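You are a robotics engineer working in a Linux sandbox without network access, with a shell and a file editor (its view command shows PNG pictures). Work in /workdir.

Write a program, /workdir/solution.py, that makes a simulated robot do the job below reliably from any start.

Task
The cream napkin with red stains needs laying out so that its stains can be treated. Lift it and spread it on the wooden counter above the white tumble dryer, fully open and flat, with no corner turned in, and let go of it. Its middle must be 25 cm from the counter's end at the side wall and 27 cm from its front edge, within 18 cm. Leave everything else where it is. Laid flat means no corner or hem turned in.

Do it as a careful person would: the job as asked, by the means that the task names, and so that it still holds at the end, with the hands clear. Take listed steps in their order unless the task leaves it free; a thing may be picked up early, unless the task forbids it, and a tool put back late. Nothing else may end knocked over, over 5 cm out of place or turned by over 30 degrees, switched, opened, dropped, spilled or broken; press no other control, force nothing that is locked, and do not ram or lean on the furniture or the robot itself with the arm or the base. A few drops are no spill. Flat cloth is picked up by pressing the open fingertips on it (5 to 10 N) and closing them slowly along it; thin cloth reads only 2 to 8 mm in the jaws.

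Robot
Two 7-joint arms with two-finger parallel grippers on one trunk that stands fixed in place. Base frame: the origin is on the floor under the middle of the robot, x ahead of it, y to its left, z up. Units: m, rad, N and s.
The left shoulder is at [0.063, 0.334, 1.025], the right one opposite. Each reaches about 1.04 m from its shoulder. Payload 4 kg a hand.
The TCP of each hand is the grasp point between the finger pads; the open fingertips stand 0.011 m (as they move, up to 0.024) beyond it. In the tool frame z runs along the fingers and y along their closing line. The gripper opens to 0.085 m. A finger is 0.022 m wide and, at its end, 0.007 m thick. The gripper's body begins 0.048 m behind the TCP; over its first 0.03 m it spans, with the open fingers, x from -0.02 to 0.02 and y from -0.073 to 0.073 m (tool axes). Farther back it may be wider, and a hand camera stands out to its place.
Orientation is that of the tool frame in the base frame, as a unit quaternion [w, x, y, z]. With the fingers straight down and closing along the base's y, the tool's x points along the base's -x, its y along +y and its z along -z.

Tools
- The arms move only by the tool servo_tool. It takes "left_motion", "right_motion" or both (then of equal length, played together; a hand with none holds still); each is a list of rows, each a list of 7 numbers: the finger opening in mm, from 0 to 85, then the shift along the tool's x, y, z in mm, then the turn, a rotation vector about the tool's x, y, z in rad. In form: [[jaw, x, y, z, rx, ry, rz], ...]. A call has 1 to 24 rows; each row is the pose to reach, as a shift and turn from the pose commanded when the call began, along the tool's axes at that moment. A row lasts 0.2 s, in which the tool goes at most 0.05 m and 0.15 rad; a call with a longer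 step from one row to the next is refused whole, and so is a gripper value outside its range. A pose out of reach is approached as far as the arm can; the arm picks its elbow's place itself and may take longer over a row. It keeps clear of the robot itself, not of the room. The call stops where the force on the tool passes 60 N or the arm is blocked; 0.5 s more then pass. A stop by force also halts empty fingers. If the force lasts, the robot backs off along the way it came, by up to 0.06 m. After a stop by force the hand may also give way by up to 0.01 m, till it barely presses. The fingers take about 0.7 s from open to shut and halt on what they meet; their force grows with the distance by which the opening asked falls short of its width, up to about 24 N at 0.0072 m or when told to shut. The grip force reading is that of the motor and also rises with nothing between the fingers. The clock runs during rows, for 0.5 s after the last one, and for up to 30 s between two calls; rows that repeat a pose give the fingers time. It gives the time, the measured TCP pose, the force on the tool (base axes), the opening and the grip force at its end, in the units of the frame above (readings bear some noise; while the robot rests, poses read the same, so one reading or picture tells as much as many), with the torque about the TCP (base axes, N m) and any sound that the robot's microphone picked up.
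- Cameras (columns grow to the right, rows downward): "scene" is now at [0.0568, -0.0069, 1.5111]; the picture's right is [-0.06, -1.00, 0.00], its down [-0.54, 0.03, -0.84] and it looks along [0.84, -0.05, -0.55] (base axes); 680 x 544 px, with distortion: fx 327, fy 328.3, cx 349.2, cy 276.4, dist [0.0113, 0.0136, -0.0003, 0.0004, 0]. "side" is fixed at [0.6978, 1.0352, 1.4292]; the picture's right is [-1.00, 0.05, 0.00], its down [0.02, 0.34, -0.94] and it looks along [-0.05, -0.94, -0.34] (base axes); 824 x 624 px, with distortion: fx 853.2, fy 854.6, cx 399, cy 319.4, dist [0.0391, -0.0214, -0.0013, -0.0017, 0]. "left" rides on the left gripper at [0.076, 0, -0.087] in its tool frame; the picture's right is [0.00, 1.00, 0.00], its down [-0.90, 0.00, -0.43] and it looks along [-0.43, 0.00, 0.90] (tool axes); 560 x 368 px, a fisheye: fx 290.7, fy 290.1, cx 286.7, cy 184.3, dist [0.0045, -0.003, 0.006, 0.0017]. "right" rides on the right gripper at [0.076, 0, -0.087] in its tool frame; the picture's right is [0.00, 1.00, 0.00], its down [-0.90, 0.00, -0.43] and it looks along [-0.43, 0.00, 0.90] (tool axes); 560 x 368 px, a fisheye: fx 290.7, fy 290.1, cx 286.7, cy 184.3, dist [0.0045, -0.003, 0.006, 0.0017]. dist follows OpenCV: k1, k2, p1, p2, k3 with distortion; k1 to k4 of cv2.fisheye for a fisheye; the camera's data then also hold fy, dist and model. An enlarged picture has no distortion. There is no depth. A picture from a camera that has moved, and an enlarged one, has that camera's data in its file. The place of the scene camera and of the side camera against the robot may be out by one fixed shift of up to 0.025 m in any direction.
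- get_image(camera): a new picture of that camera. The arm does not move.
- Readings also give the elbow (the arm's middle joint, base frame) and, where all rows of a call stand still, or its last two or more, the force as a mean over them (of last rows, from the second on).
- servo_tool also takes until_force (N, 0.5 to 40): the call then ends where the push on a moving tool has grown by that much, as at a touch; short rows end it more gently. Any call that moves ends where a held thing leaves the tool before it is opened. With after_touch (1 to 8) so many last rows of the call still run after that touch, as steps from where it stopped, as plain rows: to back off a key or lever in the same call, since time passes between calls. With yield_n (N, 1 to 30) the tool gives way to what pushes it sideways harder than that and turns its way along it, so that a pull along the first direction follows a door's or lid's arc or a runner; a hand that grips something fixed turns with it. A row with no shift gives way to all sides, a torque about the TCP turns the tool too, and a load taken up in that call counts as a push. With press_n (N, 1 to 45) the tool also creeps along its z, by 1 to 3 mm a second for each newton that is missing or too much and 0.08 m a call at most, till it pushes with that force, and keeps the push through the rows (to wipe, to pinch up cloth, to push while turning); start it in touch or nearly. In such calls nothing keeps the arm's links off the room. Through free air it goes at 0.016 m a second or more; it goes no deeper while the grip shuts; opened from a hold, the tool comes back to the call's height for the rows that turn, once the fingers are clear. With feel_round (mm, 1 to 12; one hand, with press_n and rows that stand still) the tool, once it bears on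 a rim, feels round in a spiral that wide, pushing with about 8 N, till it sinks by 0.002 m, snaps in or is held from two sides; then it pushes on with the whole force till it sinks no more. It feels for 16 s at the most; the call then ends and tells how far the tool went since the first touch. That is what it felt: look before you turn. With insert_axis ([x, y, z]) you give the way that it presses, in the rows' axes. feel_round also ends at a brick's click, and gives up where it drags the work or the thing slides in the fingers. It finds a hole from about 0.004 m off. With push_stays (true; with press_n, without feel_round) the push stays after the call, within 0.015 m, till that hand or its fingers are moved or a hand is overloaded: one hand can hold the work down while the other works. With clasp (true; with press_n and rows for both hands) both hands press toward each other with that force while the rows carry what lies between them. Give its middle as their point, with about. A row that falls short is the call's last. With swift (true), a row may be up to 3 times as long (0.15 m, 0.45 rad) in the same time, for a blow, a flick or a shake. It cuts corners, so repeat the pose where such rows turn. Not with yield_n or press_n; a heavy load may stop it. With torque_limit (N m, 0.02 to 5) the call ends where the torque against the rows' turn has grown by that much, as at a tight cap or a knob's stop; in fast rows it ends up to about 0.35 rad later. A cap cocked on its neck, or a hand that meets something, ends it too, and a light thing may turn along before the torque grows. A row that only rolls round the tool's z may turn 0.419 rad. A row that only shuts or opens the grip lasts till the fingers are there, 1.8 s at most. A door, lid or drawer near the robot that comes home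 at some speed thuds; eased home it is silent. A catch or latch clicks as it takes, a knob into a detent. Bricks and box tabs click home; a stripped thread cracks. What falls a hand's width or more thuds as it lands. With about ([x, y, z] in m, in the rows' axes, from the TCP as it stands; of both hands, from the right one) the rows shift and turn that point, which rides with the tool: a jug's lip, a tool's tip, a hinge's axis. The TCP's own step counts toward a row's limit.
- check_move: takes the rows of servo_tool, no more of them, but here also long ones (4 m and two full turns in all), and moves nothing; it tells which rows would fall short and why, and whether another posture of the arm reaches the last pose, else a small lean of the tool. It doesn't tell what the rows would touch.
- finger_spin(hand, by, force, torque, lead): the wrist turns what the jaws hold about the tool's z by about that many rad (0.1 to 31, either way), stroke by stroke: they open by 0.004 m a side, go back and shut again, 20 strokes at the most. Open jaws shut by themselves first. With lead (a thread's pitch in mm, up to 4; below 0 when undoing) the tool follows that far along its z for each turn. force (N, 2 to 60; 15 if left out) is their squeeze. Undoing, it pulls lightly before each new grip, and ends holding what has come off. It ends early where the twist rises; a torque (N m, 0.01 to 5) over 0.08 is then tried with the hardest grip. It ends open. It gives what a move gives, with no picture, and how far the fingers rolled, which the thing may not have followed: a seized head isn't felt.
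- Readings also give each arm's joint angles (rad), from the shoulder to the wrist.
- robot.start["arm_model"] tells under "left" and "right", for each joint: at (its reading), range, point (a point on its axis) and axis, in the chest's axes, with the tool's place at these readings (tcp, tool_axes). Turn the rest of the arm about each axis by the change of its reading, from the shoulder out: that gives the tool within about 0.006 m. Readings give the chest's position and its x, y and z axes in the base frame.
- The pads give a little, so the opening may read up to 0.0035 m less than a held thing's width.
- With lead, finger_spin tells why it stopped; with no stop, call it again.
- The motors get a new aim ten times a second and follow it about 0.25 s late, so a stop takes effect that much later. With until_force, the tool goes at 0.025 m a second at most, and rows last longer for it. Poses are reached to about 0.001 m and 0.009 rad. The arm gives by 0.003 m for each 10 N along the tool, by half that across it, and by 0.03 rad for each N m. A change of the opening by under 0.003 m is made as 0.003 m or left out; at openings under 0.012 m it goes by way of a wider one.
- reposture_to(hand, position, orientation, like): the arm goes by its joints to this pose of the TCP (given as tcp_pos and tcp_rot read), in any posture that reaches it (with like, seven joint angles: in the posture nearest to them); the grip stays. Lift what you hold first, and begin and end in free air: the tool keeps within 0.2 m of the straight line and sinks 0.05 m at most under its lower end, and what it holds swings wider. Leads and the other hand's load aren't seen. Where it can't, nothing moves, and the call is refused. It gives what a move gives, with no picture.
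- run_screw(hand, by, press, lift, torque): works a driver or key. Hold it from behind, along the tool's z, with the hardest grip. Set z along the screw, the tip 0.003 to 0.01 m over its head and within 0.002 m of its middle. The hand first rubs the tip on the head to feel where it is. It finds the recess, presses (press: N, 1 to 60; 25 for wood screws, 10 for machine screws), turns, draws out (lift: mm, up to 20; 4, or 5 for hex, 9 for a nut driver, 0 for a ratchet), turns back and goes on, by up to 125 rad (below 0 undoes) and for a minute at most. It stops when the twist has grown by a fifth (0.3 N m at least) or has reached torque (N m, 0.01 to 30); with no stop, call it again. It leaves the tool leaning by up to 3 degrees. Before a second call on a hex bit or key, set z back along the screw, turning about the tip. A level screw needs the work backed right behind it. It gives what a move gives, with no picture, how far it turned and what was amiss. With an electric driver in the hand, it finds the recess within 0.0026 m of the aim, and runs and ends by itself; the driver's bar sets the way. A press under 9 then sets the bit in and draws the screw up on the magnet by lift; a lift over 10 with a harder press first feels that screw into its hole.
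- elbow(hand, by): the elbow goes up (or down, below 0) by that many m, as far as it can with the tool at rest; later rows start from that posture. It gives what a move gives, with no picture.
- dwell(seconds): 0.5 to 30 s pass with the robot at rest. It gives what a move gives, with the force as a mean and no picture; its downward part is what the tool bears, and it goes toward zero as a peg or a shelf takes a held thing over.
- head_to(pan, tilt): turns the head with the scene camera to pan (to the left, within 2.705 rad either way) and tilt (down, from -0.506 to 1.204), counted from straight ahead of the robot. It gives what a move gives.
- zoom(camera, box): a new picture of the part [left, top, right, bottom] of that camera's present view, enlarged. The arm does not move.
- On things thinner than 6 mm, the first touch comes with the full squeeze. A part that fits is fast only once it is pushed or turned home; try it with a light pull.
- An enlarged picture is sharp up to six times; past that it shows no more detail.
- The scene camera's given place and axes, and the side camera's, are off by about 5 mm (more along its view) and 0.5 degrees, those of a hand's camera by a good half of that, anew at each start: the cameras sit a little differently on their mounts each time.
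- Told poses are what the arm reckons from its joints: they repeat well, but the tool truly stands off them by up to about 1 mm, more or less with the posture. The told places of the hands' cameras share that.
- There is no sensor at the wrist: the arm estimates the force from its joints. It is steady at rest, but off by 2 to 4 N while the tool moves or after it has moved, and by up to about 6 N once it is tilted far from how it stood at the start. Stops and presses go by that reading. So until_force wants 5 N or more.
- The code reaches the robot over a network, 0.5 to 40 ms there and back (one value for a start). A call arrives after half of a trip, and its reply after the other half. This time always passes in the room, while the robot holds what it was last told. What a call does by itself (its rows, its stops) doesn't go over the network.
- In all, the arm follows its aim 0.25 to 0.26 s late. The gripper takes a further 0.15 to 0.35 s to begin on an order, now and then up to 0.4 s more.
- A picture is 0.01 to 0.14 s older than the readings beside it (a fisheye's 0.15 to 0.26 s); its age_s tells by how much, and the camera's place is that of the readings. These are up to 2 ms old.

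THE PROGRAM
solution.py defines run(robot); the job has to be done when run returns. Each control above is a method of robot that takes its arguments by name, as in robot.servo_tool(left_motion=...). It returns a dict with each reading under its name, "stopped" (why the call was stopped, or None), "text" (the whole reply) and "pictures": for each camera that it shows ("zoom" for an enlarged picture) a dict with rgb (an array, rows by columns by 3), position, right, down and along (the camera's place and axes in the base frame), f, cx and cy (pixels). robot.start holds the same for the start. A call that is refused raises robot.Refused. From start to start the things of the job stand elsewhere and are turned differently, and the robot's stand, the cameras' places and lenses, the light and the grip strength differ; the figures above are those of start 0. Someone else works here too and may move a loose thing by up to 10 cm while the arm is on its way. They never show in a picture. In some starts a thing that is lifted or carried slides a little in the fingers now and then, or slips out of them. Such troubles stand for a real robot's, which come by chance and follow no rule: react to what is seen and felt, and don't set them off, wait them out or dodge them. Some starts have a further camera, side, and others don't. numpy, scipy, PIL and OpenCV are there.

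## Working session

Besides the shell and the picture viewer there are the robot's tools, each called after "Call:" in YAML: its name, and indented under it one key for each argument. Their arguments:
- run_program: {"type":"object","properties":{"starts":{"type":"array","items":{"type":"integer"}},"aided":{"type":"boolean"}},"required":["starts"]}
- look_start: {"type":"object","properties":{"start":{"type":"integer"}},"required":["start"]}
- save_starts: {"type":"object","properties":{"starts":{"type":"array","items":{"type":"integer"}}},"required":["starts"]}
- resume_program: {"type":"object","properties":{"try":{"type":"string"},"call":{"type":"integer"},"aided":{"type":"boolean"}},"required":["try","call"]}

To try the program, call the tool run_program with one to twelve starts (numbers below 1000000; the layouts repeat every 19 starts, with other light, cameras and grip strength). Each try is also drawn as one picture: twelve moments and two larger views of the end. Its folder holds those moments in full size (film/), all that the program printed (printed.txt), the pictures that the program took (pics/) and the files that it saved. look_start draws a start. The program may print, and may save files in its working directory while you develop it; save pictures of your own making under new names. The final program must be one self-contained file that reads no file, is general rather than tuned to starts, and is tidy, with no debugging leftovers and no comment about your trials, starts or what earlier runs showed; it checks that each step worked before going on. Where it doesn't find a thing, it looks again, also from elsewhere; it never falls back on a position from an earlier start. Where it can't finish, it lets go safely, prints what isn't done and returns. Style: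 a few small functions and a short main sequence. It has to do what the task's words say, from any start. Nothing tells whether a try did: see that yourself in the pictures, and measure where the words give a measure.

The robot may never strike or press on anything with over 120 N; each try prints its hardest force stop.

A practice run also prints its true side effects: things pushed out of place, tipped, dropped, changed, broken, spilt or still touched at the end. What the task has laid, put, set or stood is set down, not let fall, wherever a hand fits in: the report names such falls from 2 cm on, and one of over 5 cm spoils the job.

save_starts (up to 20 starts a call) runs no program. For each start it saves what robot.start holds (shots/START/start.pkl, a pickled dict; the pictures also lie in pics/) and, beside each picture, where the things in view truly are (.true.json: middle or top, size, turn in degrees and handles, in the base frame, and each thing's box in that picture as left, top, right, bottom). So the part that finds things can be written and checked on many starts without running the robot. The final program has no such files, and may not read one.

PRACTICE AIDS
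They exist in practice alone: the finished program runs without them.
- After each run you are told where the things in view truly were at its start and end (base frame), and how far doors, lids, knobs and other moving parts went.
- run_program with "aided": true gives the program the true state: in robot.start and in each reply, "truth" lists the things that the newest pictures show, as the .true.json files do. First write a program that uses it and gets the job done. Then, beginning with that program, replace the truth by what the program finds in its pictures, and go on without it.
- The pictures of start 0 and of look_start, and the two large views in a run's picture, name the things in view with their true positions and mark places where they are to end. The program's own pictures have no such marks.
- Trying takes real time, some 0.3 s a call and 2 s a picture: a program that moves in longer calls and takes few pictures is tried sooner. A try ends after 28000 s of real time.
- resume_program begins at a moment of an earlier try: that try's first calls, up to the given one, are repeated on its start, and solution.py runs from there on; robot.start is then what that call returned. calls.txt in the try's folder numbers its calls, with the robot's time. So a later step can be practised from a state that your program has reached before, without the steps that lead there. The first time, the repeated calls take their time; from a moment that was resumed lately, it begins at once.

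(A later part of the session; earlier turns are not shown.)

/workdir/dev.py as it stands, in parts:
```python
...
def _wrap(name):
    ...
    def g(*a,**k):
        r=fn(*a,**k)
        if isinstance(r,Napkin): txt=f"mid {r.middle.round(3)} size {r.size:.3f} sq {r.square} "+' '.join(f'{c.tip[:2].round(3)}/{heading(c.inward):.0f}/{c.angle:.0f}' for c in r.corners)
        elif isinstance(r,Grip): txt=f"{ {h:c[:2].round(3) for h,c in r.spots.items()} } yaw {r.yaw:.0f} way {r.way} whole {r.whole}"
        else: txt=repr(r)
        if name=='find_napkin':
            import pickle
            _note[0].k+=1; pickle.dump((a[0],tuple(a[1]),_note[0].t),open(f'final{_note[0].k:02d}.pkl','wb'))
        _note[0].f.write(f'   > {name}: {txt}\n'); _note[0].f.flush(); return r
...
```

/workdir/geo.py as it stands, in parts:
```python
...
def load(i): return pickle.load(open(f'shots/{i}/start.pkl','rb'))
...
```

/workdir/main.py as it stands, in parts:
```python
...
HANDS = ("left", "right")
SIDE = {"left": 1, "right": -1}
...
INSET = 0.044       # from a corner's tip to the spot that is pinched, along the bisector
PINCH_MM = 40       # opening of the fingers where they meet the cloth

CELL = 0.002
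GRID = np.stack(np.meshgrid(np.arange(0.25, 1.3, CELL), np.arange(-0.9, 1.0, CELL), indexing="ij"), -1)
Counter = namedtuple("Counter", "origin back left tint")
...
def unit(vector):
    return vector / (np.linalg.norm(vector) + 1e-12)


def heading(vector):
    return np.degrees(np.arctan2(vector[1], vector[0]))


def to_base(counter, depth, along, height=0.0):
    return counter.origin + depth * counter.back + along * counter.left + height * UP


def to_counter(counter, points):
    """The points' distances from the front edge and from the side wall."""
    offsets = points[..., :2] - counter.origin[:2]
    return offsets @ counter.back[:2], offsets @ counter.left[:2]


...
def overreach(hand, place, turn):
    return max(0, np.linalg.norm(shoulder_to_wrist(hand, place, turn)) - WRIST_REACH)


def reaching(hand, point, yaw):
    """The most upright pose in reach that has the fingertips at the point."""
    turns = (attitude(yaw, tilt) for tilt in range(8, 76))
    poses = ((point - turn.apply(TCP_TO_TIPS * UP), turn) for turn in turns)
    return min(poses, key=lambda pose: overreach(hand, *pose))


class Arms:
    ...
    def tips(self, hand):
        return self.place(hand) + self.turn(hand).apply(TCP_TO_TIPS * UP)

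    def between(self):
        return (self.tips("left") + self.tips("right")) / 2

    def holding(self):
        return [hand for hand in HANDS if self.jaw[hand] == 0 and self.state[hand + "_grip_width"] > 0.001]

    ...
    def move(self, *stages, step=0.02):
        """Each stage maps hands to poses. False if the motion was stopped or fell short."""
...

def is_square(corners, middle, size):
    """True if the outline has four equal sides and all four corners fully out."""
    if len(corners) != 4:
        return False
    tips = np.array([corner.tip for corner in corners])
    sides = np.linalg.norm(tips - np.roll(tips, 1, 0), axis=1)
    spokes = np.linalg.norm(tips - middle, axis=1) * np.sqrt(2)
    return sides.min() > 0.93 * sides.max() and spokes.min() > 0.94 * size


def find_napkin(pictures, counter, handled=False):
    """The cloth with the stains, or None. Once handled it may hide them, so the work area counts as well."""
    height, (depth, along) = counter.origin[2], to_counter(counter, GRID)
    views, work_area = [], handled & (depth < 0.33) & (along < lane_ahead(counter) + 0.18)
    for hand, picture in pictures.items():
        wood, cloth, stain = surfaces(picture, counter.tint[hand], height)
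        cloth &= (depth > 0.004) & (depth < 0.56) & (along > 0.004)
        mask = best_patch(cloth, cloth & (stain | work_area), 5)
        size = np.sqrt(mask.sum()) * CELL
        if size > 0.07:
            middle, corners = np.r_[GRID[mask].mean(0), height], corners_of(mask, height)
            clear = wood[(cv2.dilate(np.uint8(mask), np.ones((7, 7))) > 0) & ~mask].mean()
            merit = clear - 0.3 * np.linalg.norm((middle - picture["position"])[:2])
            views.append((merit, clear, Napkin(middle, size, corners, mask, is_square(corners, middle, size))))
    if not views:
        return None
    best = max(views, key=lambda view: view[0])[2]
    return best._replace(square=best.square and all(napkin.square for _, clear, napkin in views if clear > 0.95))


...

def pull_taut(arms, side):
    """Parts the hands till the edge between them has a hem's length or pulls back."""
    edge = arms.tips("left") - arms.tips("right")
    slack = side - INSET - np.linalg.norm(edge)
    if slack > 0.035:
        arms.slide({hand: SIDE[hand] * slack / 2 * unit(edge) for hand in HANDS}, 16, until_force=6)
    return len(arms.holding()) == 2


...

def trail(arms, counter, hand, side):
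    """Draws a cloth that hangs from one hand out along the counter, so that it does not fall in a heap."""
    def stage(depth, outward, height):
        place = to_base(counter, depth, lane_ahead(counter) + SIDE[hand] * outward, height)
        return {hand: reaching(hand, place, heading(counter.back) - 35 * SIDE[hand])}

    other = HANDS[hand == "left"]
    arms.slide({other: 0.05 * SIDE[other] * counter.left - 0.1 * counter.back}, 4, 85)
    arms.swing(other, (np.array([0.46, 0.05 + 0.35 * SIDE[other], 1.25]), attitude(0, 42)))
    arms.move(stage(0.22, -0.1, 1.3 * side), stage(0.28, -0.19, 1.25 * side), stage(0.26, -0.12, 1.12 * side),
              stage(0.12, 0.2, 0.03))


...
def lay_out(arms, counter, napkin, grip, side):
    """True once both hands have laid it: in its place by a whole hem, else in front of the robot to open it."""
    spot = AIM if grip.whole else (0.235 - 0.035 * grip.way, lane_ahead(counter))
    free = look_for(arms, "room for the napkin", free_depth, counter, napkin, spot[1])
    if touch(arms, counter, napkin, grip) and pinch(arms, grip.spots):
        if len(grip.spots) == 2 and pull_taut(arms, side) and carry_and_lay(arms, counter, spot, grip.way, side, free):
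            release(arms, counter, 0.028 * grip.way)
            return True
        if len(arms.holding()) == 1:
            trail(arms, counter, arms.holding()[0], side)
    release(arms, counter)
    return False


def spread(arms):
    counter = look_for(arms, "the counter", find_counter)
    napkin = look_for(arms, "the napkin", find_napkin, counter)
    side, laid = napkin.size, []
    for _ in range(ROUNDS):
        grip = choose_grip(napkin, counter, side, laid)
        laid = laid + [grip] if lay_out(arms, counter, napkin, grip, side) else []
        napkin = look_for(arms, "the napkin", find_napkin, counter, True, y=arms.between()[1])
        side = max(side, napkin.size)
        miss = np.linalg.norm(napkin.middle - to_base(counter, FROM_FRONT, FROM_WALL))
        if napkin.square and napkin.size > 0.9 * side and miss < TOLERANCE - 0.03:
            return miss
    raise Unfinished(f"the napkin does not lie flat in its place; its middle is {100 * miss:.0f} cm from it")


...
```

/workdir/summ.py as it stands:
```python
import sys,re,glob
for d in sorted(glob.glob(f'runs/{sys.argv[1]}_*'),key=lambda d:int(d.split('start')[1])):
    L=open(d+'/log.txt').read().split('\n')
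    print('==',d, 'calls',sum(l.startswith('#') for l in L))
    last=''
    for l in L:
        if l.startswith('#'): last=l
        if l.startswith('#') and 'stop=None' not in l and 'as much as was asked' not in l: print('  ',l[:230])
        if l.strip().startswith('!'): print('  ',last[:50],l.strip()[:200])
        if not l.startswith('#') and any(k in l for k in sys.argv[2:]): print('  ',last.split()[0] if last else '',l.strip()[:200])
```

Call:
run_program:
  starts: [11,5,6,2,13,10]
  aided: true

```text
start 11: the program ran to its end; ended at 154 s after 64 calls; force stops 0; side effects: none; picture: runs/019_start11/film.png
truly, at the start (base frame, m): stained napkin middle [0.701, 0.356, 0.91], its own corners [[0.82, 0.544, 0.911], [0.525, 0.477, 0.911], [0.586, 0.179, 0.911], [0.881, 0.246, 0.911]], 100% lying open; folding space top [0.803, -0.206, 0.91], turned -85.0 degrees; utility light switch middle [0.227, -0.497, 1.15], turned to 20.0 degrees (shut 0.0, open 20.0); tumble dryer program dial middle [0.541, -0.134, 0.776], turned to -0.0 degrees (shut 0.0, open 315.0)
truly, at the end (base frame, m): stained napkin middle [0.733, -0.163, 0.911], its own corners [[0.866, 0.014, 0.911], [0.572, -0.029, 0.914], [0.603, -0.322, 0.914], [0.902, -0.287, 0.912]], 99% lying open; folding space top [0.803, -0.206, 0.91], turned -85.0 degrees; utility light switch middle [0.227, -0.497, 1.15], turned to 20.0 degrees (shut 0.0, open 20.0)
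truly, parts that move: utility light switch turns from 0 (shut) to 20 (open) degrees: 20 at the start, 20 to 20 on the way, 20 at the end; tumble dryer program dial turns from 0 (shut) to 315 (open) degrees: -0 at the start, -0 to -0 on the way, -0 at the end; iron heat dial turns from 0 (shut) to 270 (open) degrees: 0 at the start, 0 to 0 on the way, 0 at the end; tumble dryer water tank slides from 0 (shut) to 200 (open) mm: 0 at the start, 0 to 0 on the way, 0 at the end; laundry cupboard right door turns from 0 (shut) to 100 (open) degrees: 0 at the start, 0 to 0 on the way, 0 at the end; tumble dryer power button slides from 0 (shut) to 2 (open) mm: -0 at the start, -0 to -0 on the way, -0 at the end; tumble dryer start button slides from 0 (shut) to 2 (open) mm: -0 at the start, -0 to -0 on the way, -0 at the end
FAULT unsq1
The napkin lies flat, its middle 7 cm from the place asked.

start 5: the program ran to its end; ended at 536 s after 237 calls; force stops 0; side effects: none; picture: runs/019_start5/film.png
truly, at the start (base frame, m): stained napkin middle [0.758, 0.213, 0.91], its own corners [[0.911, 0.374, 0.911], [0.609, 0.366, 0.911], [0.61, 0.062, 0.911], [0.913, 0.07, 0.911]], 100% lying open; folding space top [0.747, -0.358, 0.91], turned -96.0 degrees; utility light switch middle [0.125, -0.53, 1.15], turned to 20.0 degrees (shut 0.0, open 20.0); tumble dryer water tank middle [0.606, -0.063, 0.768], slid to 0.0 (shut 0.0, open 0.2); tumble dryer program dial middle [0.505, -0.236, 0.776], turned to -0.0 degrees (shut 0.0, open 315.0)
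truly, at the end (base frame, m): stained napkin middle [0.681, -0.297, 0.911], its own corners [[0.839, -0.143, 0.911], [0.544, -0.148, 0.916], [0.531, -0.439, 0.92], [0.824, -0.442, 0.912]], 97% lying open; folding space top [0.747, -0.358, 0.91], turned -96.0 degrees; utility light switch middle [0.125, -0.53, 1.15], turned to 20.0 degrees (shut 0.0, open 20.0)
truly, parts that move: utility light switch turns from 0 (shut) to 20 (open) degrees: 20 at the start, 20 to 20 on the way, 20 at the end; tumble dryer water tank slides from 0 (shut) to 200 (open) mm: 0 at the start, 0 to 0 on the way, 0 at the end; tumble dryer program dial turns from 0 (shut) to 315 (open) degrees: -0 at the start, -0 to -0 on the way, -0 at the end; iron heat dial turns from 0 (shut) to 270 (open) degrees: 0 at the start, 0 to 0 on the way, 0 at the end; laundry cupboard right door turns from 0 (shut) to 100 (open) degrees: 0 at the start, 0 to 0 on the way, 0 at the end; iron socket switch turns from 0 (shut) to 20 (open) degrees: 20 at the start, 20 to 20 on the way, 20 at the end; tumble dryer power button slides from 0 (shut) to 2 (open) mm: -0 at the start, -0 to -0 on the way, -0 at the end; tumble dryer start button slides from 0 (shut) to 2 (open) mm: -0 at the start, -0 to -0 on the way, -0 at the end
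FAULT unsq1
The napkin lies flat, its middle 8 cm from the place asked.

start 6: the program ran to its end; ended at 677 s after 303 calls; force stops 0; side effects: none; picture: runs/019_start6/film.png
truly, at the start (base frame, m): stained napkin middle [0.727, 0.305, 0.91], its own corners [[0.865, 0.479, 0.911], [0.565, 0.443, 0.911], [0.594, 0.141, 0.911], [0.895, 0.176, 0.911]], 100% lying open; folding space top [0.77, -0.265, 0.91], turned -91.0 degrees; utility light switch middle [0.167, -0.494, 1.15], turned to 20.0 degrees (shut 0.0, open 20.0); tumble dryer program dial middle [0.517, -0.166, 0.776], turned to -0.0 degrees (shut 0.0, open 315.0)
truly, at the end (base frame, m): stained napkin middle [0.697, 0.02, 0.913], its own corners [[0.76, -0.136, 0.912], [0.86, 0.122, 0.911], [0.578, 0.187, 0.913], [0.58, -0.09, 0.911]], 88% lying open; folding space top [0.77, -0.265, 0.91], turned -91.0 degrees
truly, parts that move: utility light switch turns from 0 (shut) to 20 (open) degrees: 20 at the start, 20 to 20 on the way, 20 at the end; tumble dryer program dial turns from 0 (shut) to 315 (open) degrees: -0 at the start, -0 to -0 on the way, -0 at the end; iron heat dial turns from 0 (shut) to 270 (open) degrees: 0 at the start, 0 to 0 on the way, 0 at the end; tumble dryer water tank slides from 0 (shut) to 200 (open) mm: 0 at the start, 0 to 0 on the way, 0 at the end; laundry cupboard right door turns from 0 (shut) to 100 (open) degrees: 0 at the start, 0 to 0 on the way, 0 at the end
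FAULT unsq2
Not done: the napkin does not lie flat in its place; its middle is 30 cm from it.

start 2: the program ran to its end; ended at 702 s after 305 calls; force stops 0; side effects: none; picture: runs/019_start2/film.png
truly, at the start (base frame, m): stained napkin middle [0.749, 0.239, 0.91], its own corners [[0.885, 0.414, 0.911], [0.585, 0.376, 0.911], [0.617, 0.074, 0.911], [0.918, 0.112, 0.911]], 100% lying open; folding space top [0.797, -0.33, 0.91], turned -90.0 degrees; utility light switch middle [0.195, -0.565, 1.15], turned to 20.0 degrees (shut 0.0, open 20.0)
truly, at the end (base frame, m): stained napkin middle [0.795, 0.042, 0.912], its own corners [[0.954, -0.094, 0.911], [0.934, 0.191, 0.922], [0.648, 0.184, 0.912], [0.663, -0.112, 0.911]], 94% lying open; folding space top [0.797, -0.33, 0.91], turned -90.0 degrees
truly, parts that move: utility light switch turns from 0 (shut) to 20 (open) degrees: 20 at the start, 20 to 20 on the way, 20 at the end; iron heat dial turns from 0 (shut) to 270 (open) degrees: 0 at the start, 0 to 0 on the way, 0 at the end; tumble dryer water tank slides from 0 (shut) to 200 (open) mm: 0 at the start, 0 to 0 on the way, 0 at the end; tumble dryer program dial turns from 0 (shut) to 315 (open) degrees: -0 at the start, -0 to -0 on the way, -0 at the end; laundry cupboard right door turns from 0 (shut) to 100 (open) degrees: 0 at the start, 0 to 0 on the way, 0 at the end; iron socket switch turns from 0 (shut) to 20 (open) degrees: 20 at the start, 20 to 20 on the way, 20 at the end; tumble dryer power button slides from 0 (shut) to 2 (open) mm: -0 at the start, -0 to -0 on the way, -0 at the end; tumble dryer start button slides from 0 (shut) to 2 (open) mm: -0 at the start, -0 to -0 on the way, -0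 at the end
FAULT unsq2
Not done: the napkin does not lie flat in its place; its middle is 36 cm from it.

start 13: the program ran to its end; ended at 261 s after 124 calls; force stops 0; side effects: none; picture: runs/019_start13/film.png
truly, at the start (base frame, m): stained napkin middle [0.747, 0.212, 0.91], its own corners [[0.901, 0.372, 0.911], [0.598, 0.366, 0.911], [0.599, 0.062, 0.911], [0.901, 0.068, 0.911]], 100% lying open; folding space top [0.735, -0.359, 0.91], turned -96.0 degrees; utility light switch middle [0.112, -0.529, 1.15], turned to 20.0 degrees (shut 0.0, open 20.0); tumble dryer water tank middle [0.595, -0.063, 0.768], slid to 0.0 (shut 0.0, open 0.2)
truly, at the end (base frame, m): stained napkin middle [0.665, -0.317, 0.911], its own corners [[0.794, -0.491, 0.911], [0.833, -0.204, 0.914], [0.546, -0.151, 0.913], [0.499, -0.435, 0.912]], 97% lying open; folding space top [0.735, -0.359, 0.91], turned -96.0 degrees; utility light switch middle [0.112, -0.529, 1.15], turned to 20.0 degrees (shut 0.0, open 20.0)
truly, parts that move: utility light switch turns from 0 (shut) to 20 (open) degrees: 20 at the start, 20 to 20 on the way, 20 at the end; tumble dryer water tank slides from 0 (shut) to 200 (open) mm: 0 at the start, 0 to 0 on the way, 0 at the end; iron heat dial turns from 0 (shut) to 270 (open) degrees: 0 at the start, 0 to 0 on the way, 0 at the end; tumble dryer program dial turns from 0 (shut) to 315 (open) degrees: -0 at the start, -0 to -0 on the way, -0 at the end; laundry cupboard right door turns from 0 (shut) to 100 (open) degrees: 0 at the start, 0 to 0 on the way, 0 at the end; tumble dryer start button slides from 0 (shut) to 2 (open) mm: -0 at the start, -0 to -0 on the way, -0 at the end
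FAULT open_right_1
The napkin lies flat, its middle 8 cm from the place asked.

start 10: the program ran to its end; ended at 666 s after 296 calls; force stops 0; side effects: none; picture: runs/019_start10/film.png
truly, at the start (base frame, m): stained napkin middle [0.752, 0.231, 0.91], its own corners [[0.896, 0.399, 0.911], [0.595, 0.376, 0.911], [0.612, 0.072, 0.911], [0.914, 0.096, 0.911]], 100% lying open; folding space top [0.772, -0.34, 0.91], turned -93.0 degrees; tumble dryer program dial middle [0.523, -0.232, 0.776], turned to -0.0 degrees (shut 0.0, open 315.0)
truly, at the end (base frame, m): stained napkin middle [0.697, -0.282, 0.913], its own corners [[0.582, -0.108, 0.913], [0.545, -0.385, 0.91], [0.826, -0.443, 0.912], [0.822, -0.173, 0.922]], 87% lying open; folding space top [0.772, -0.34, 0.91], turned -93.0 degrees
truly, parts that move: tumble dryer program dial turns from 0 (shut) to 315 (open) degrees: -0 at the start, -0 to -0 on the way, -0 at the end; iron heat dial turns from 0 (shut) to 270 (open) degrees: 0 at the start, 0 to 0 on the way, 0 at the end; tumble dryer water tank slides from 0 (shut) to 200 (open) mm: 0 at the start, 0 to 0 on the way, 0 at the end; laundry cupboard right door turns from 0 (shut) to 100 (open) degrees: 0 at the start, 0 to 0 on the way, 0 at the end; tumble dryer start button slides from 0 (shut) to 2 (open) mm: -0 at the start, -0 to -0 on the way, -0 at the end; iron socket switch turns from 0 (shut) to 20 (open) degrees: 20 at the start, 20 to 20 on the way, 20 at the end
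FAULT open_left_2
Not done: the napkin does not lie flat in its place; its middle is 8 cm from it.
```

```bash
cd /workdir && python t_rounds.py 019_start11 019_start5 019_start6 019_start2; python summ.py 019 'touch: F' 'touch: np.F' 'pinch: F' 'lay: F' 'napkin: None' | grep -v 'held thing' | cut -c1-150; for s in 5 6 2; do echo $s; grep -B4 '> find_napkin' runs/019_start$s/log.txt | grep -o 'top [0-9.]* open [0-9.]*\|sq [A-Za-z]*' | tr '\n' ' '; echo; done
```

```text
== runs/019_start2 calls 305
== runs/019_start5 calls 237
   #79 > pinch: False
== runs/019_start6 calls 303
== runs/019_start10 calls 296
   #25 > carry_and_lay: False
   #146 [348.2] slide<release servo_tool {'press_n':  ! left hand out of reach, approached as far as the arm can: row 10 (row 10: joint 4 at its end (
== runs/019_start11 calls 64
== runs/019_start13 calls 124
   #23 > carry_and_lay: False
5
sq True top 0.917 open 1.0 sq True top 0.92 open 0.99 sq False top 0.921 open 0.97 sq False top 0.923 open 0.98 sq False top 0.923 open 0.97 sq False top 0.922 open 0.97 sq False top 0.925 open 0.98 sq False top 0.922 open 0.97 sq True 
6
sq True top 0.916 open 1.0 sq True top 0.918 open 0.99 sq True top 0.923 open 0.94 sq True top 0.924 open 0.94 sq False top 0.923 open 0.95 sq False top 0.932 open 0.52 sq False top 0.929 open 0.64 sq False top 0.925 open 0.87 sq False top 0.938 open 0.76 sq False top 0.926 open 0.88 sq False 
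2
sq True top 0.936 open 0.62 sq False top 0.935 open 0.65 sq False top 0.932 open 0.9 sq False top 0.928 open 0.93 sq True top 0.935 open 0.88 sq False top 0.928 open 0.94 sq False top 0.932 open 0.87 sq False top 0.924 open 0.91 sq False top 0.924 open 0.92 sq False top 0.922 open 0.94 sq True 
```

View /workdir/view/a.png

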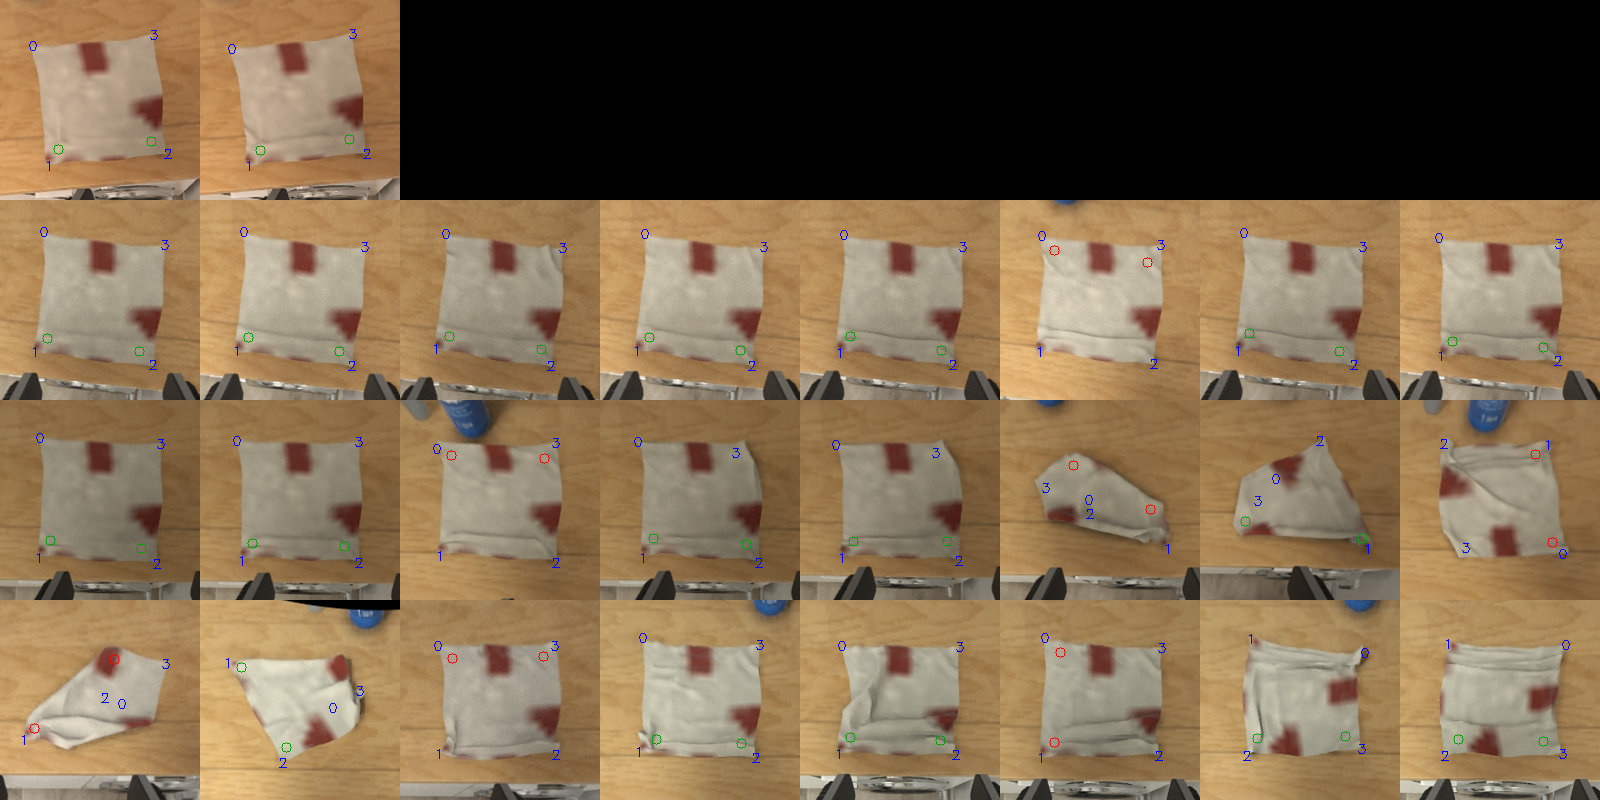

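```bash
cd /workdir && sed -n '/^#4 /,/^#27 /p' runs/019_start2/log.txt | grep -v 'get_image' | sed 's/ el .*//' | cut -c1-175; echo; grep -n 'trail' runs/019_start6/log.txt | head -3 | cut -c1-120;  grep -B14 -m1 'trail' runs/019_start6/log.txt | grep -v '     T' | sed 's/ el .*//' | cut -c1-150; sed -n '/^#77 /,/^#80 /p' runs/019_start5/log.txt | sed 's/ el .*//' | cut -c1-175
```

```text
   > find_counter: Counter(origin=array([ 0.526, -0.565,  0.911]), back=array([ 1.   , -0.007,  0.   ]), left=array([0.007, 1.   , 0.   ]), tint={'left': (np.float32(0.2252841
   > find_napkin: mid [0.755 0.237 0.911] size 0.298 sq True [0.593 0.367]/-36/81 [0.624 0.079]/51/86 [0.921 0.113]/146/86 [0.886 0.41 ]/-126/73
   > choose_grip: {'left': array([0.629, 0.341]), 'right': array([0.651, 0.114])} yaw 6 way 1 whole True
   > free_depth: np.float64(0.4924560898531111)
#9 [23.9] swing<touch reposture_to {'hand': 'left'} stop=None
     l 0.626 0.344 0.997 F -0.4 0.7 1.1 w 0.0851
     r 0.460 -0.200 1.250 F -0.9 0.3 1.2 w 0.0851
     T [0.749, 0.239, 0.91] top 0.912 open 1.0 [[0.885, 0.414, 0.911], [0.585, 0.376, 0.911], [0.617, 0.074, 0.911], [0.918, 0.112, 0.911]]
#10 [27.5] swing<touch reposture_to {'hand': 'right'} stop=None
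     l 0.626 0.343 0.997 F 0.3 1.1 0.4 w 0.0851
     r 0.648 0.109 0.996 F 0.3 -1.4 0.4 w 0.0851
     T [0.749, 0.239, 0.91] top 0.912 open 1.0 [[0.885, 0.414, 0.911], [0.585, 0.376, 0.911], [0.617, 0.074, 0.911], [0.918, 0.112, 0.911]]
   > drift: array([-0.004, -0.002,  0.   ])
   > drift: array([-0.004,  0.008,  0.   ])
#13 [29.4] slide<touch servo_tool {} stop=None
     l 0.621 0.340 0.962 F 0.1 -0.5 0.8 w 0.0403
     r 0.643 0.116 0.962 F -0.2 0.2 1.5 w 0.04
     T [0.749, 0.239, 0.91] top 0.912 open 1.0 [[0.885, 0.414, 0.911], [0.585, 0.376, 0.911], [0.617, 0.074, 0.911], [0.918, 0.112, 0.911]]
#14 [31.9] slide<touch servo_tool {'until_force': 5} stop=stopped in row 10 (left hand): the force on the tool changed by as much as was asked; the commanded pose now lies on 
     l 0.622 0.340 0.935 F 0.5 0.8 2.3 w 0.0403
     T [0.749, 0.239, 0.91] top 0.912 open 1.0 [[0.885, 0.414, 0.911], [0.585, 0.376, 0.911], [0.617, 0.074, 0.911], [0.918, 0.112, 0.911]]
#15 [34.5] slide<touch servo_tool {'until_force': 5} stop=stopped in row 11 (right hand): the force on the tool changed by as much as was asked; the commanded pose now lies on
     r 0.643 0.117 0.935 F -0.3 0.2 2.0 w 0.04
     T [0.749, 0.239, 0.91] top 0.912 open 1.0 [[0.885, 0.414, 0.911], [0.585, 0.376, 0.911], [0.617, 0.074, 0.911], [0.918, 0.112, 0.911]]
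   > drift: array([-0.004, -0.004,  0.   ])
   > drift: array([-0.002,  0.01 ,  0.   ])
   > touch: True
#18 [36.0] slide<pinch servo_tool {'press_n': 7} stop=None
     l 0.622 0.340 0.935 F -0.6 0.7 7.4 w 0.0403
     r 0.643 0.117 0.935 F -1.2 -0.9 6.4 w 0.0403
     T [0.749, 0.239, 0.911] top 0.912 open 1.0 [[0.885, 0.414, 0.911], [0.585, 0.376, 0.911], [0.618, 0.074, 0.911], [0.918, 0.112, 0.911]]
#19 [52.1] slide<pinch servo_tool {'press_n': 7} stop=None
     l 0.623 0.337 0.936 F 0.7 -3.9 7.6 w 0.0016
     r 0.643 0.120 0.937 F 0.3 1.1 7.5 w 0.0023
     T [0.74, 0.24, 0.913] top 0.935 open 0.88 [[0.867, 0.416, 0.911], [0.588, 0.362, 0.925], [0.609, 0.096, 0.928], [0.902, 0.114, 0.911]]
#20 [53.5] slide<pinch servo_tool {} stop=None
     l 0.622 0.337 0.960 F 0.7 -3.0 -0.8 w 0.0016
     r 0.642 0.120 0.960 F -1.4 2.1 -1.0 w 0.002
     T [0.739, 0.241, 0.919] top 0.951 open 0.88 [[0.862, 0.418, 0.911], [0.584, 0.361, 0.94], [0.611, 0.09, 0.939], [0.902, 0.116, 0.911]]
   > pinch: True
#21 [55.8] slide<pull_taut servo_tool {'until_force': 6} stop=stopped in row 9 (right hand): the force on the tool changed by as much as was asked; the commanded pose now lies
     l 0.622 0.342 0.961 F 1.1 1.0 -0.6 w 0.0016
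     r 0.641 0.116 0.959 F 0.6 0.3 0.5 w 0.0007
     T [0.731, 0.253, 0.915] top 0.95 open 0.88 [[0.86, 0.422, 0.911], [0.582, 0.366, 0.94], [0.589, 0.121, 0.917], [0.889, 0.119, 0.911]]
#22 [57.7] slide<trail servo_tool {} stop=None
     r 0.540 0.066 0.960 F 0.3 -0.8 -0.3 w 0.0851
     T [0.731, 0.253, 0.915] top 0.95 open 0.88 [[0.86, 0.422, 0.911], [0.584, 0.366, 0.94], [0.589, 0.121, 0.917], [0.889, 0.119, 0.911]]
#23 [60.7] swing<trail reposture_to {'hand': 'right'} stop=None
     l 0.623 0.341 0.961 F 0.6 0.0 1.0 w 0.0016
     r 0.460 -0.300 1.250 F 0.0 1.5 -0.2 w 0.0851
     T [0.732, 0.253, 0.915] top 0.95 open 0.88 [[0.86, 0.422, 0.911], [0.584, 0.366, 0.94], [0.589, 0.121, 0.917], [0.889, 0.119, 0.911]]
#24 [66.2] move<trail servo_tool {} stop=None
     l 0.723 0.001 1.274 F 1.1 1.4 0.4 w 0.0016
     T [0.75, -0.026, 1.11] top 1.271 open 0.16 [[0.734, -0.047, 1.024], [0.703, 0.009, 1.228], [0.734, 0.006, 1.032], [0.785, -0.048, 0.924]]
#25 [71.7] move<trail servo_tool {} stop=None
     l 0.713 0.087 1.119 F 1.3 0.1 1.3 w 0.0016
     T [0.735, 0.04, 0.968] top 1.111 open 0.34 [[0.712, 0.025, 0.911], [0.683, 0.104, 1.081], [0.722, 0.073, 0.911], [0.829, -0.092, 0.912]]
#26 [74.6] move<trail servo_tool {} stop=None
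     l 0.648 0.247 0.965 F 0.8 -0.4 0.7 w 0.0016
     T [0.707, 0.103, 0.919] top 0.952 open 0.58 [[0.707, 0.038, 0.911], [0.607, 0.268, 0.943], [0.722, 0.082, 0.911], [0.805, -0.073, 0.912]]
#27 [77.5] slide<release servo_tool {} stop=None

583:#172 [390.1] slide<trail servo_tool {} stop=None
586:#173 [393.3] swing<trail reposture_to {'hand': 'left'} stop=None
590:#174 [398.8] move<trail servo_tool {} stop=None
#169 [385.3] slide<pinch servo_tool {'press_n': 7} stop=None
     l 0.793 -0.088 0.937 F -5.0 -0.4 6.6 w 0.0043
     r 0.588 -0.099 0.936 F 2.7 0.4 7.6 w 0.0016
#170 [386.6] slide<pinch servo_tool {} stop=None
     l 0.792 -0.086 0.957 F -4.9 0.1 -0.7 w 0.0043
     r 0.586 -0.098 0.961 F 4.1 1.0 -1.1 w 0.0016
   > pinch: True
#171 [388.2] slide<pull_taut servo_tool {'until_force': 6} stop=stopped in row 6 (left hand): the held thing left the tool; the commanded pose is now 
     l 0.804 -0.085 0.960 F -3.0 -0.1 -0.7 w 0.0
     r 0.577 -0.099 0.961 F 1.7 0.8 0.1 w 0.0016
#172 [390.1] slide<trail servo_tool {} stop=None
#77 [171.0] slide<pinch servo_tool {'press_n': 7} stop=None
     l 0.807 -0.173 0.934 F -0.3 1.0 6.4 w 0.0403
     r 0.785 -0.424 0.935 F -0.6 -0.7 7.0 w 0.0408
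     T [0.69, -0.293, 0.911] top 0.919 open 0.99 [[0.862, -0.154, 0.911], [0.563, -0.133, 0.913], [0.526, -0.422, 0.918], [0.824, -0.454, 0.911]]
#78 [191.8] slide<pinch servo_tool {'press_n': 7} stop=None
     l 0.811 -0.176 0.935 F 0.7 3.0 8.7 w 0.0
     r 0.786 -0.422 0.937 F -0.3 0.7 7.2 w 0.0016
     T [0.698, -0.306, 0.912] top 0.931 open 0.93 [[0.843, -0.163, 0.911], [0.576, -0.146, 0.913], [0.535, -0.434, 0.918], [0.817, -0.438, 0.911]]
#79 [193.1] slide<pinch servo_tool {} stop=None
     l 0.810 -0.176 0.959 F 1.4 2.1 1.9 w 0.0
     r 0.785 -0.423 0.958 F 0.1 -0.2 -0.6 w 0.0016
     T [0.699, -0.307, 0.914] top 0.949 open 0.94 [[0.865, -0.171, 0.911], [0.576, -0.146, 0.913], [0.535, -0.436, 0.918], [0.814, -0.43, 0.916]]
   > pinch: False
#80 [196.0] slide<release servo_tool {} stop=None
```

```bash
cd /workdir && cp main.py main_v4.py && python - <<'EOF'
s=open('main.py').read()
a=s.index('def pull_taut('); b=s.index('def trail(')
s=s[:a]+'''def half_span(arms):
    """Half the distance at which the hands keep the edge taut without tugging it out of the fingers."""
    edge = arms.tips("left") - arms.tips("right")
    pull = np.subtract(arms.state["right_force"], arms.state["left_force"]) @ unit(edge) / 2
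    return np.linalg.norm(edge) / 2 - GIVE * max(0, pull - TAUT_N)


def carry_and_lay(arms, counter, spot, way, side, free):
    """Lifts the taut edge till the cloth hangs free, then draws it down so that the loose edge trails."""
    def stage(behind, along, height, right_yaw=10):
        middle, half = to_base(counter, spot[0] + way * behind, along, height), half_span(arms) * counter.left
        return {hand: reaching(hand, middle + SIDE[hand] * half, heading(counter.back) + yaw)
                for hand, yaw in zip(HANDS, (-43, right_yaw))}

    source, lane = max(to_counter(counter, arms.between())[1], half_span(arms) + 0.17), spot[1]
    last = 0.065 - side / 2
    first = min(last + side + 0.03, free - 0.04 - spot[0] if way > 0 else spot[0] - 0.05)
    while first > 0 and any(overreach(hand, *pose) for hand, pose in stage(first, lane, side - 0.04).items()):
        first -= 0.005
    legs = [[(0, source, side - 0.01, np.interp(source, (0.35, 0.75), (10, 45)))],
            [(0, lane, side - 0.01)],
            [(first - 0.06, lane, side - 0.02), (first, lane, side - 0.04)],
            [(first - 0.005, lane, side - 0.055), (first - 0.1, lane, side - 0.1),
             (last + 0.02, lane, 0.04, 30), (last, lane, 0.025, 35), (last, lane, 0.003, 35)]]
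    return all(arms.move(*(stage(*point) for point in leg)) and len(arms.holding()) == 2 for leg in legs)


'''+s[b:]
assert ' and pull_taut(arms, side)' in s
s=s.replace(' and pull_taut(arms, side)','')
s=s.replace('''meet the cloth
''','''meet the cloth
TAUT_N, GIVE = 3, 0.0007    # pull that keeps the held edge straight; stretch per newton and hand
''')
open('main.py','w').write(s)
EOF
cat > t_sq2.py <<'EOF'
import sys,glob,pickle,re,numpy as np
import main as M
out=[]
def spy(corners,middle,size):
    if len(corners)!=4: out.append(f'n{len(corners)}'); return False
    t=np.array([c.tip for c in corners]); s=np.linalg.norm(t-np.roll(t,1,0),axis=1); k=np.linalg.norm(t-middle,axis=1)*2**.5
    out.append(f'{s.min()/s.max():.3f}/{k.min()/size:.3f}'); return orig(corners,middle,size)
orig=M.is_square; M.is_square=spy
for r in sys.argv[1:]:
  for d in sorted(glob.glob(f'runs/{r}*')):
    for f in sorted(glob.glob(d+'/final*.pkl'))[1:]:
        pics,c,t=pickle.load(open(f,'rb')); c=M.Counter(*c)
        if t['lies_open']<0.9 or M.to_counter(c,np.array(t['centre']))[1]>0.4: continue
        out.clear(); n=M.find_napkin(pics,c,True)
        q=np.array(t['own_corners']); sp=np.linalg.norm((q-q.mean(0))[:,:2],axis=1); dg=min(np.linalg.norm(q[0]-q[2]),np.linalg.norm(q[1]-q[3]))
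        print(d[5:],f[-6:-4],'open',t['lies_open'],f'diag short {428.5-1000*dg:.0f}mm zc {q[:,2].max():.3f}',*out,n.square)
EOF
python t_sq2.py 019
```

```text
019_start11 02 open 1.0 diag short 11mm zc 0.912 0.992/0.969 0.982/0.977 True
019_start11 03 open 0.99 diag short 10mm zc 0.914 0.966/0.968 0.969/0.971 True
019_start13 05 open 0.97 diag short 22mm zc 0.914 0.972/0.957 0.955/0.944 True
019_start2 07 open 0.94 diag short 20mm zc 0.920 0.868/0.984 0.878/0.970 False
019_start2 09 open 0.91 diag short 30mm zc 0.915 0.890/0.959 0.912/0.950 False
019_start2 10 open 0.92 diag short 28mm zc 0.915 0.914/0.958 0.941/0.958 False
019_start5 02 open 1.0 diag short 7mm zc 0.917 0.961/0.962 0.950/0.982 True
019_start5 03 open 0.99 diag short 15mm zc 0.919 0.957/0.933 0.978/0.972 False
019_start5 04 open 0.97 diag short 22mm zc 0.918 0.947/0.928 0.941/0.927 False
019_start5 05 open 0.98 diag short 19mm zc 0.921 0.927/0.931 0.988/0.973 False
019_start5 06 open 0.97 diag short 23mm zc 0.921 0.910/0.911 0.949/0.957 False
019_start5 08 open 0.98 diag short 22mm zc 0.923 0.928/0.908 0.922/0.944 False
019_start5 09 open 0.97 diag short 22mm zc 0.920 0.946/0.955 0.971/0.968 True
019_start6 02 open 1.0 diag short 11mm zc 0.914 0.976/0.967 0.947/0.977 True
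019_start6 03 open 0.99 diag short 11mm zc 0.915 0.970/0.975 0.951/0.982 True
019_start6 05 open 0.94 diag short 77mm zc 0.916 0.901/0.914 0.911/0.890 False
019_start6 06 open 0.95 diag short 77mm zc 0.920 0.937/0.899 0.890/0.891 False
```

```bash
cd /workdir && python - <<'EOF'
s=open('main.py').read()
def rep(a,b):
    global s
    assert s.count(a)==1,a
    s=s.replace(a,b)
a=s.index('def is_square('); b=s.index('def find_napkin(')
s=s[:a]+'''def squareness(corners, middle, size):
    """Near 1 if the outline has four equal sides and all four corners fully out."""
    if len(corners) != 4:
        return 0.0
    tips = np.array([corner.tip for corner in corners])
    sides = np.linalg.norm(tips - np.roll(tips, 1, 0), axis=1)
    spokes = np.linalg.norm(tips - middle, axis=1) * np.sqrt(2)
    return min(sides.min() / sides.max(), spokes.min() / size)


'''+s[b:]
rep("mask, is_square(corners","mask, squareness(corners")
rep('''    best = max(views, key=lambda view: view[0])[2]
    return best._replace(square=best.square and all(napkin.square for _, clear, napkin in views if clear > 0.95))
''','''    _, clearest, best = max(views, key=lambda view: view[0])
    return best._replace(square=np.mean([napkin.square for _, clear, napkin in views if clear > clearest - 0.02]))
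''')
rep("if napkin.square and napkin.size","if napkin.square > 0.935 and napkin.size")
open('main.py','w').write(s)
EOF
sed -i 's/sq {r.square}/sq {r.square:.3f}/' dev.py
cat > t_sq3.py <<'EOF'
import sys,glob,pickle,numpy as np
src=open('main.py').read().replace("    _, clearest, best =","    print(' '.join(f'{c:.3f}:{n.square:.3f}' for _,c,n in views),end=' ')\n    _, clearest, best =")
M={}; exec(src,M)
for r in sys.argv[1:]:
  for d in sorted(glob.glob(f'runs/{r}*')):
    fs=sorted(glob.glob(d+'/final*.pkl'))
    if not fs: continue
    pics,c,t=pickle.load(open(fs[-1],'rb')); print(d[5:],end=' ')
    n=M['find_napkin'](pics,M['Counter'](*c),True); print(f'-> {n.square:.3f}', t and t['lies_open'] or '')
EOF
python t_sq3.py 015 009
```

```text
015_start100 0.996:0.951 0.997:0.967 -> 0.959 
015_start101 0.995:0.958 0.996:0.949 -> 0.954 
015_start102 0.993:0.965 0.997:0.947 -> 0.956 
015_start103 0.998:0.974 0.995:0.950 -> 0.962 
015_start104 0.998:0.968 0.994:0.951 -> 0.960 
015_start105 0.998:0.967 0.996:0.970 -> 0.969 
015_start106 0.995:0.961 0.998:0.967 -> 0.964 
015_start107 0.997:0.966 0.879:0.000 -> 0.966 
015_start108 0.998:0.946 0.997:0.961 -> 0.954 
015_start109 0.995:0.949 0.996:0.969 -> 0.959 
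015_start110 0.997:0.948 0.997:0.967 -> 0.958 
015_start111 0.997:0.966 0.996:0.973 -> 0.969 
009_start21 0.999:0.970 0.994:0.953 -> 0.961 0.99
009_start38 0.995:0.970 0.996:0.956 -> 0.963 0.98
009_start40 0.997:0.947 0.998:0.966 -> 0.956 0.98
009_start43 0.996:0.914 0.998:0.902 -> 0.908 0.98
009_start49 0.996:0.895 0.997:0.877 -> 0.886 0.97
009_start53 0.994:0.979 0.996:0.972 -> 0.975 0.99
```

```bash
cd /workdir && cat main.py dev.py > solution.py && python -c "import solution" && python -m pyflakes main.py 2>/dev/null; awk 'length>120' main.py; wc -l main.py
```

```text
466 main.py
```

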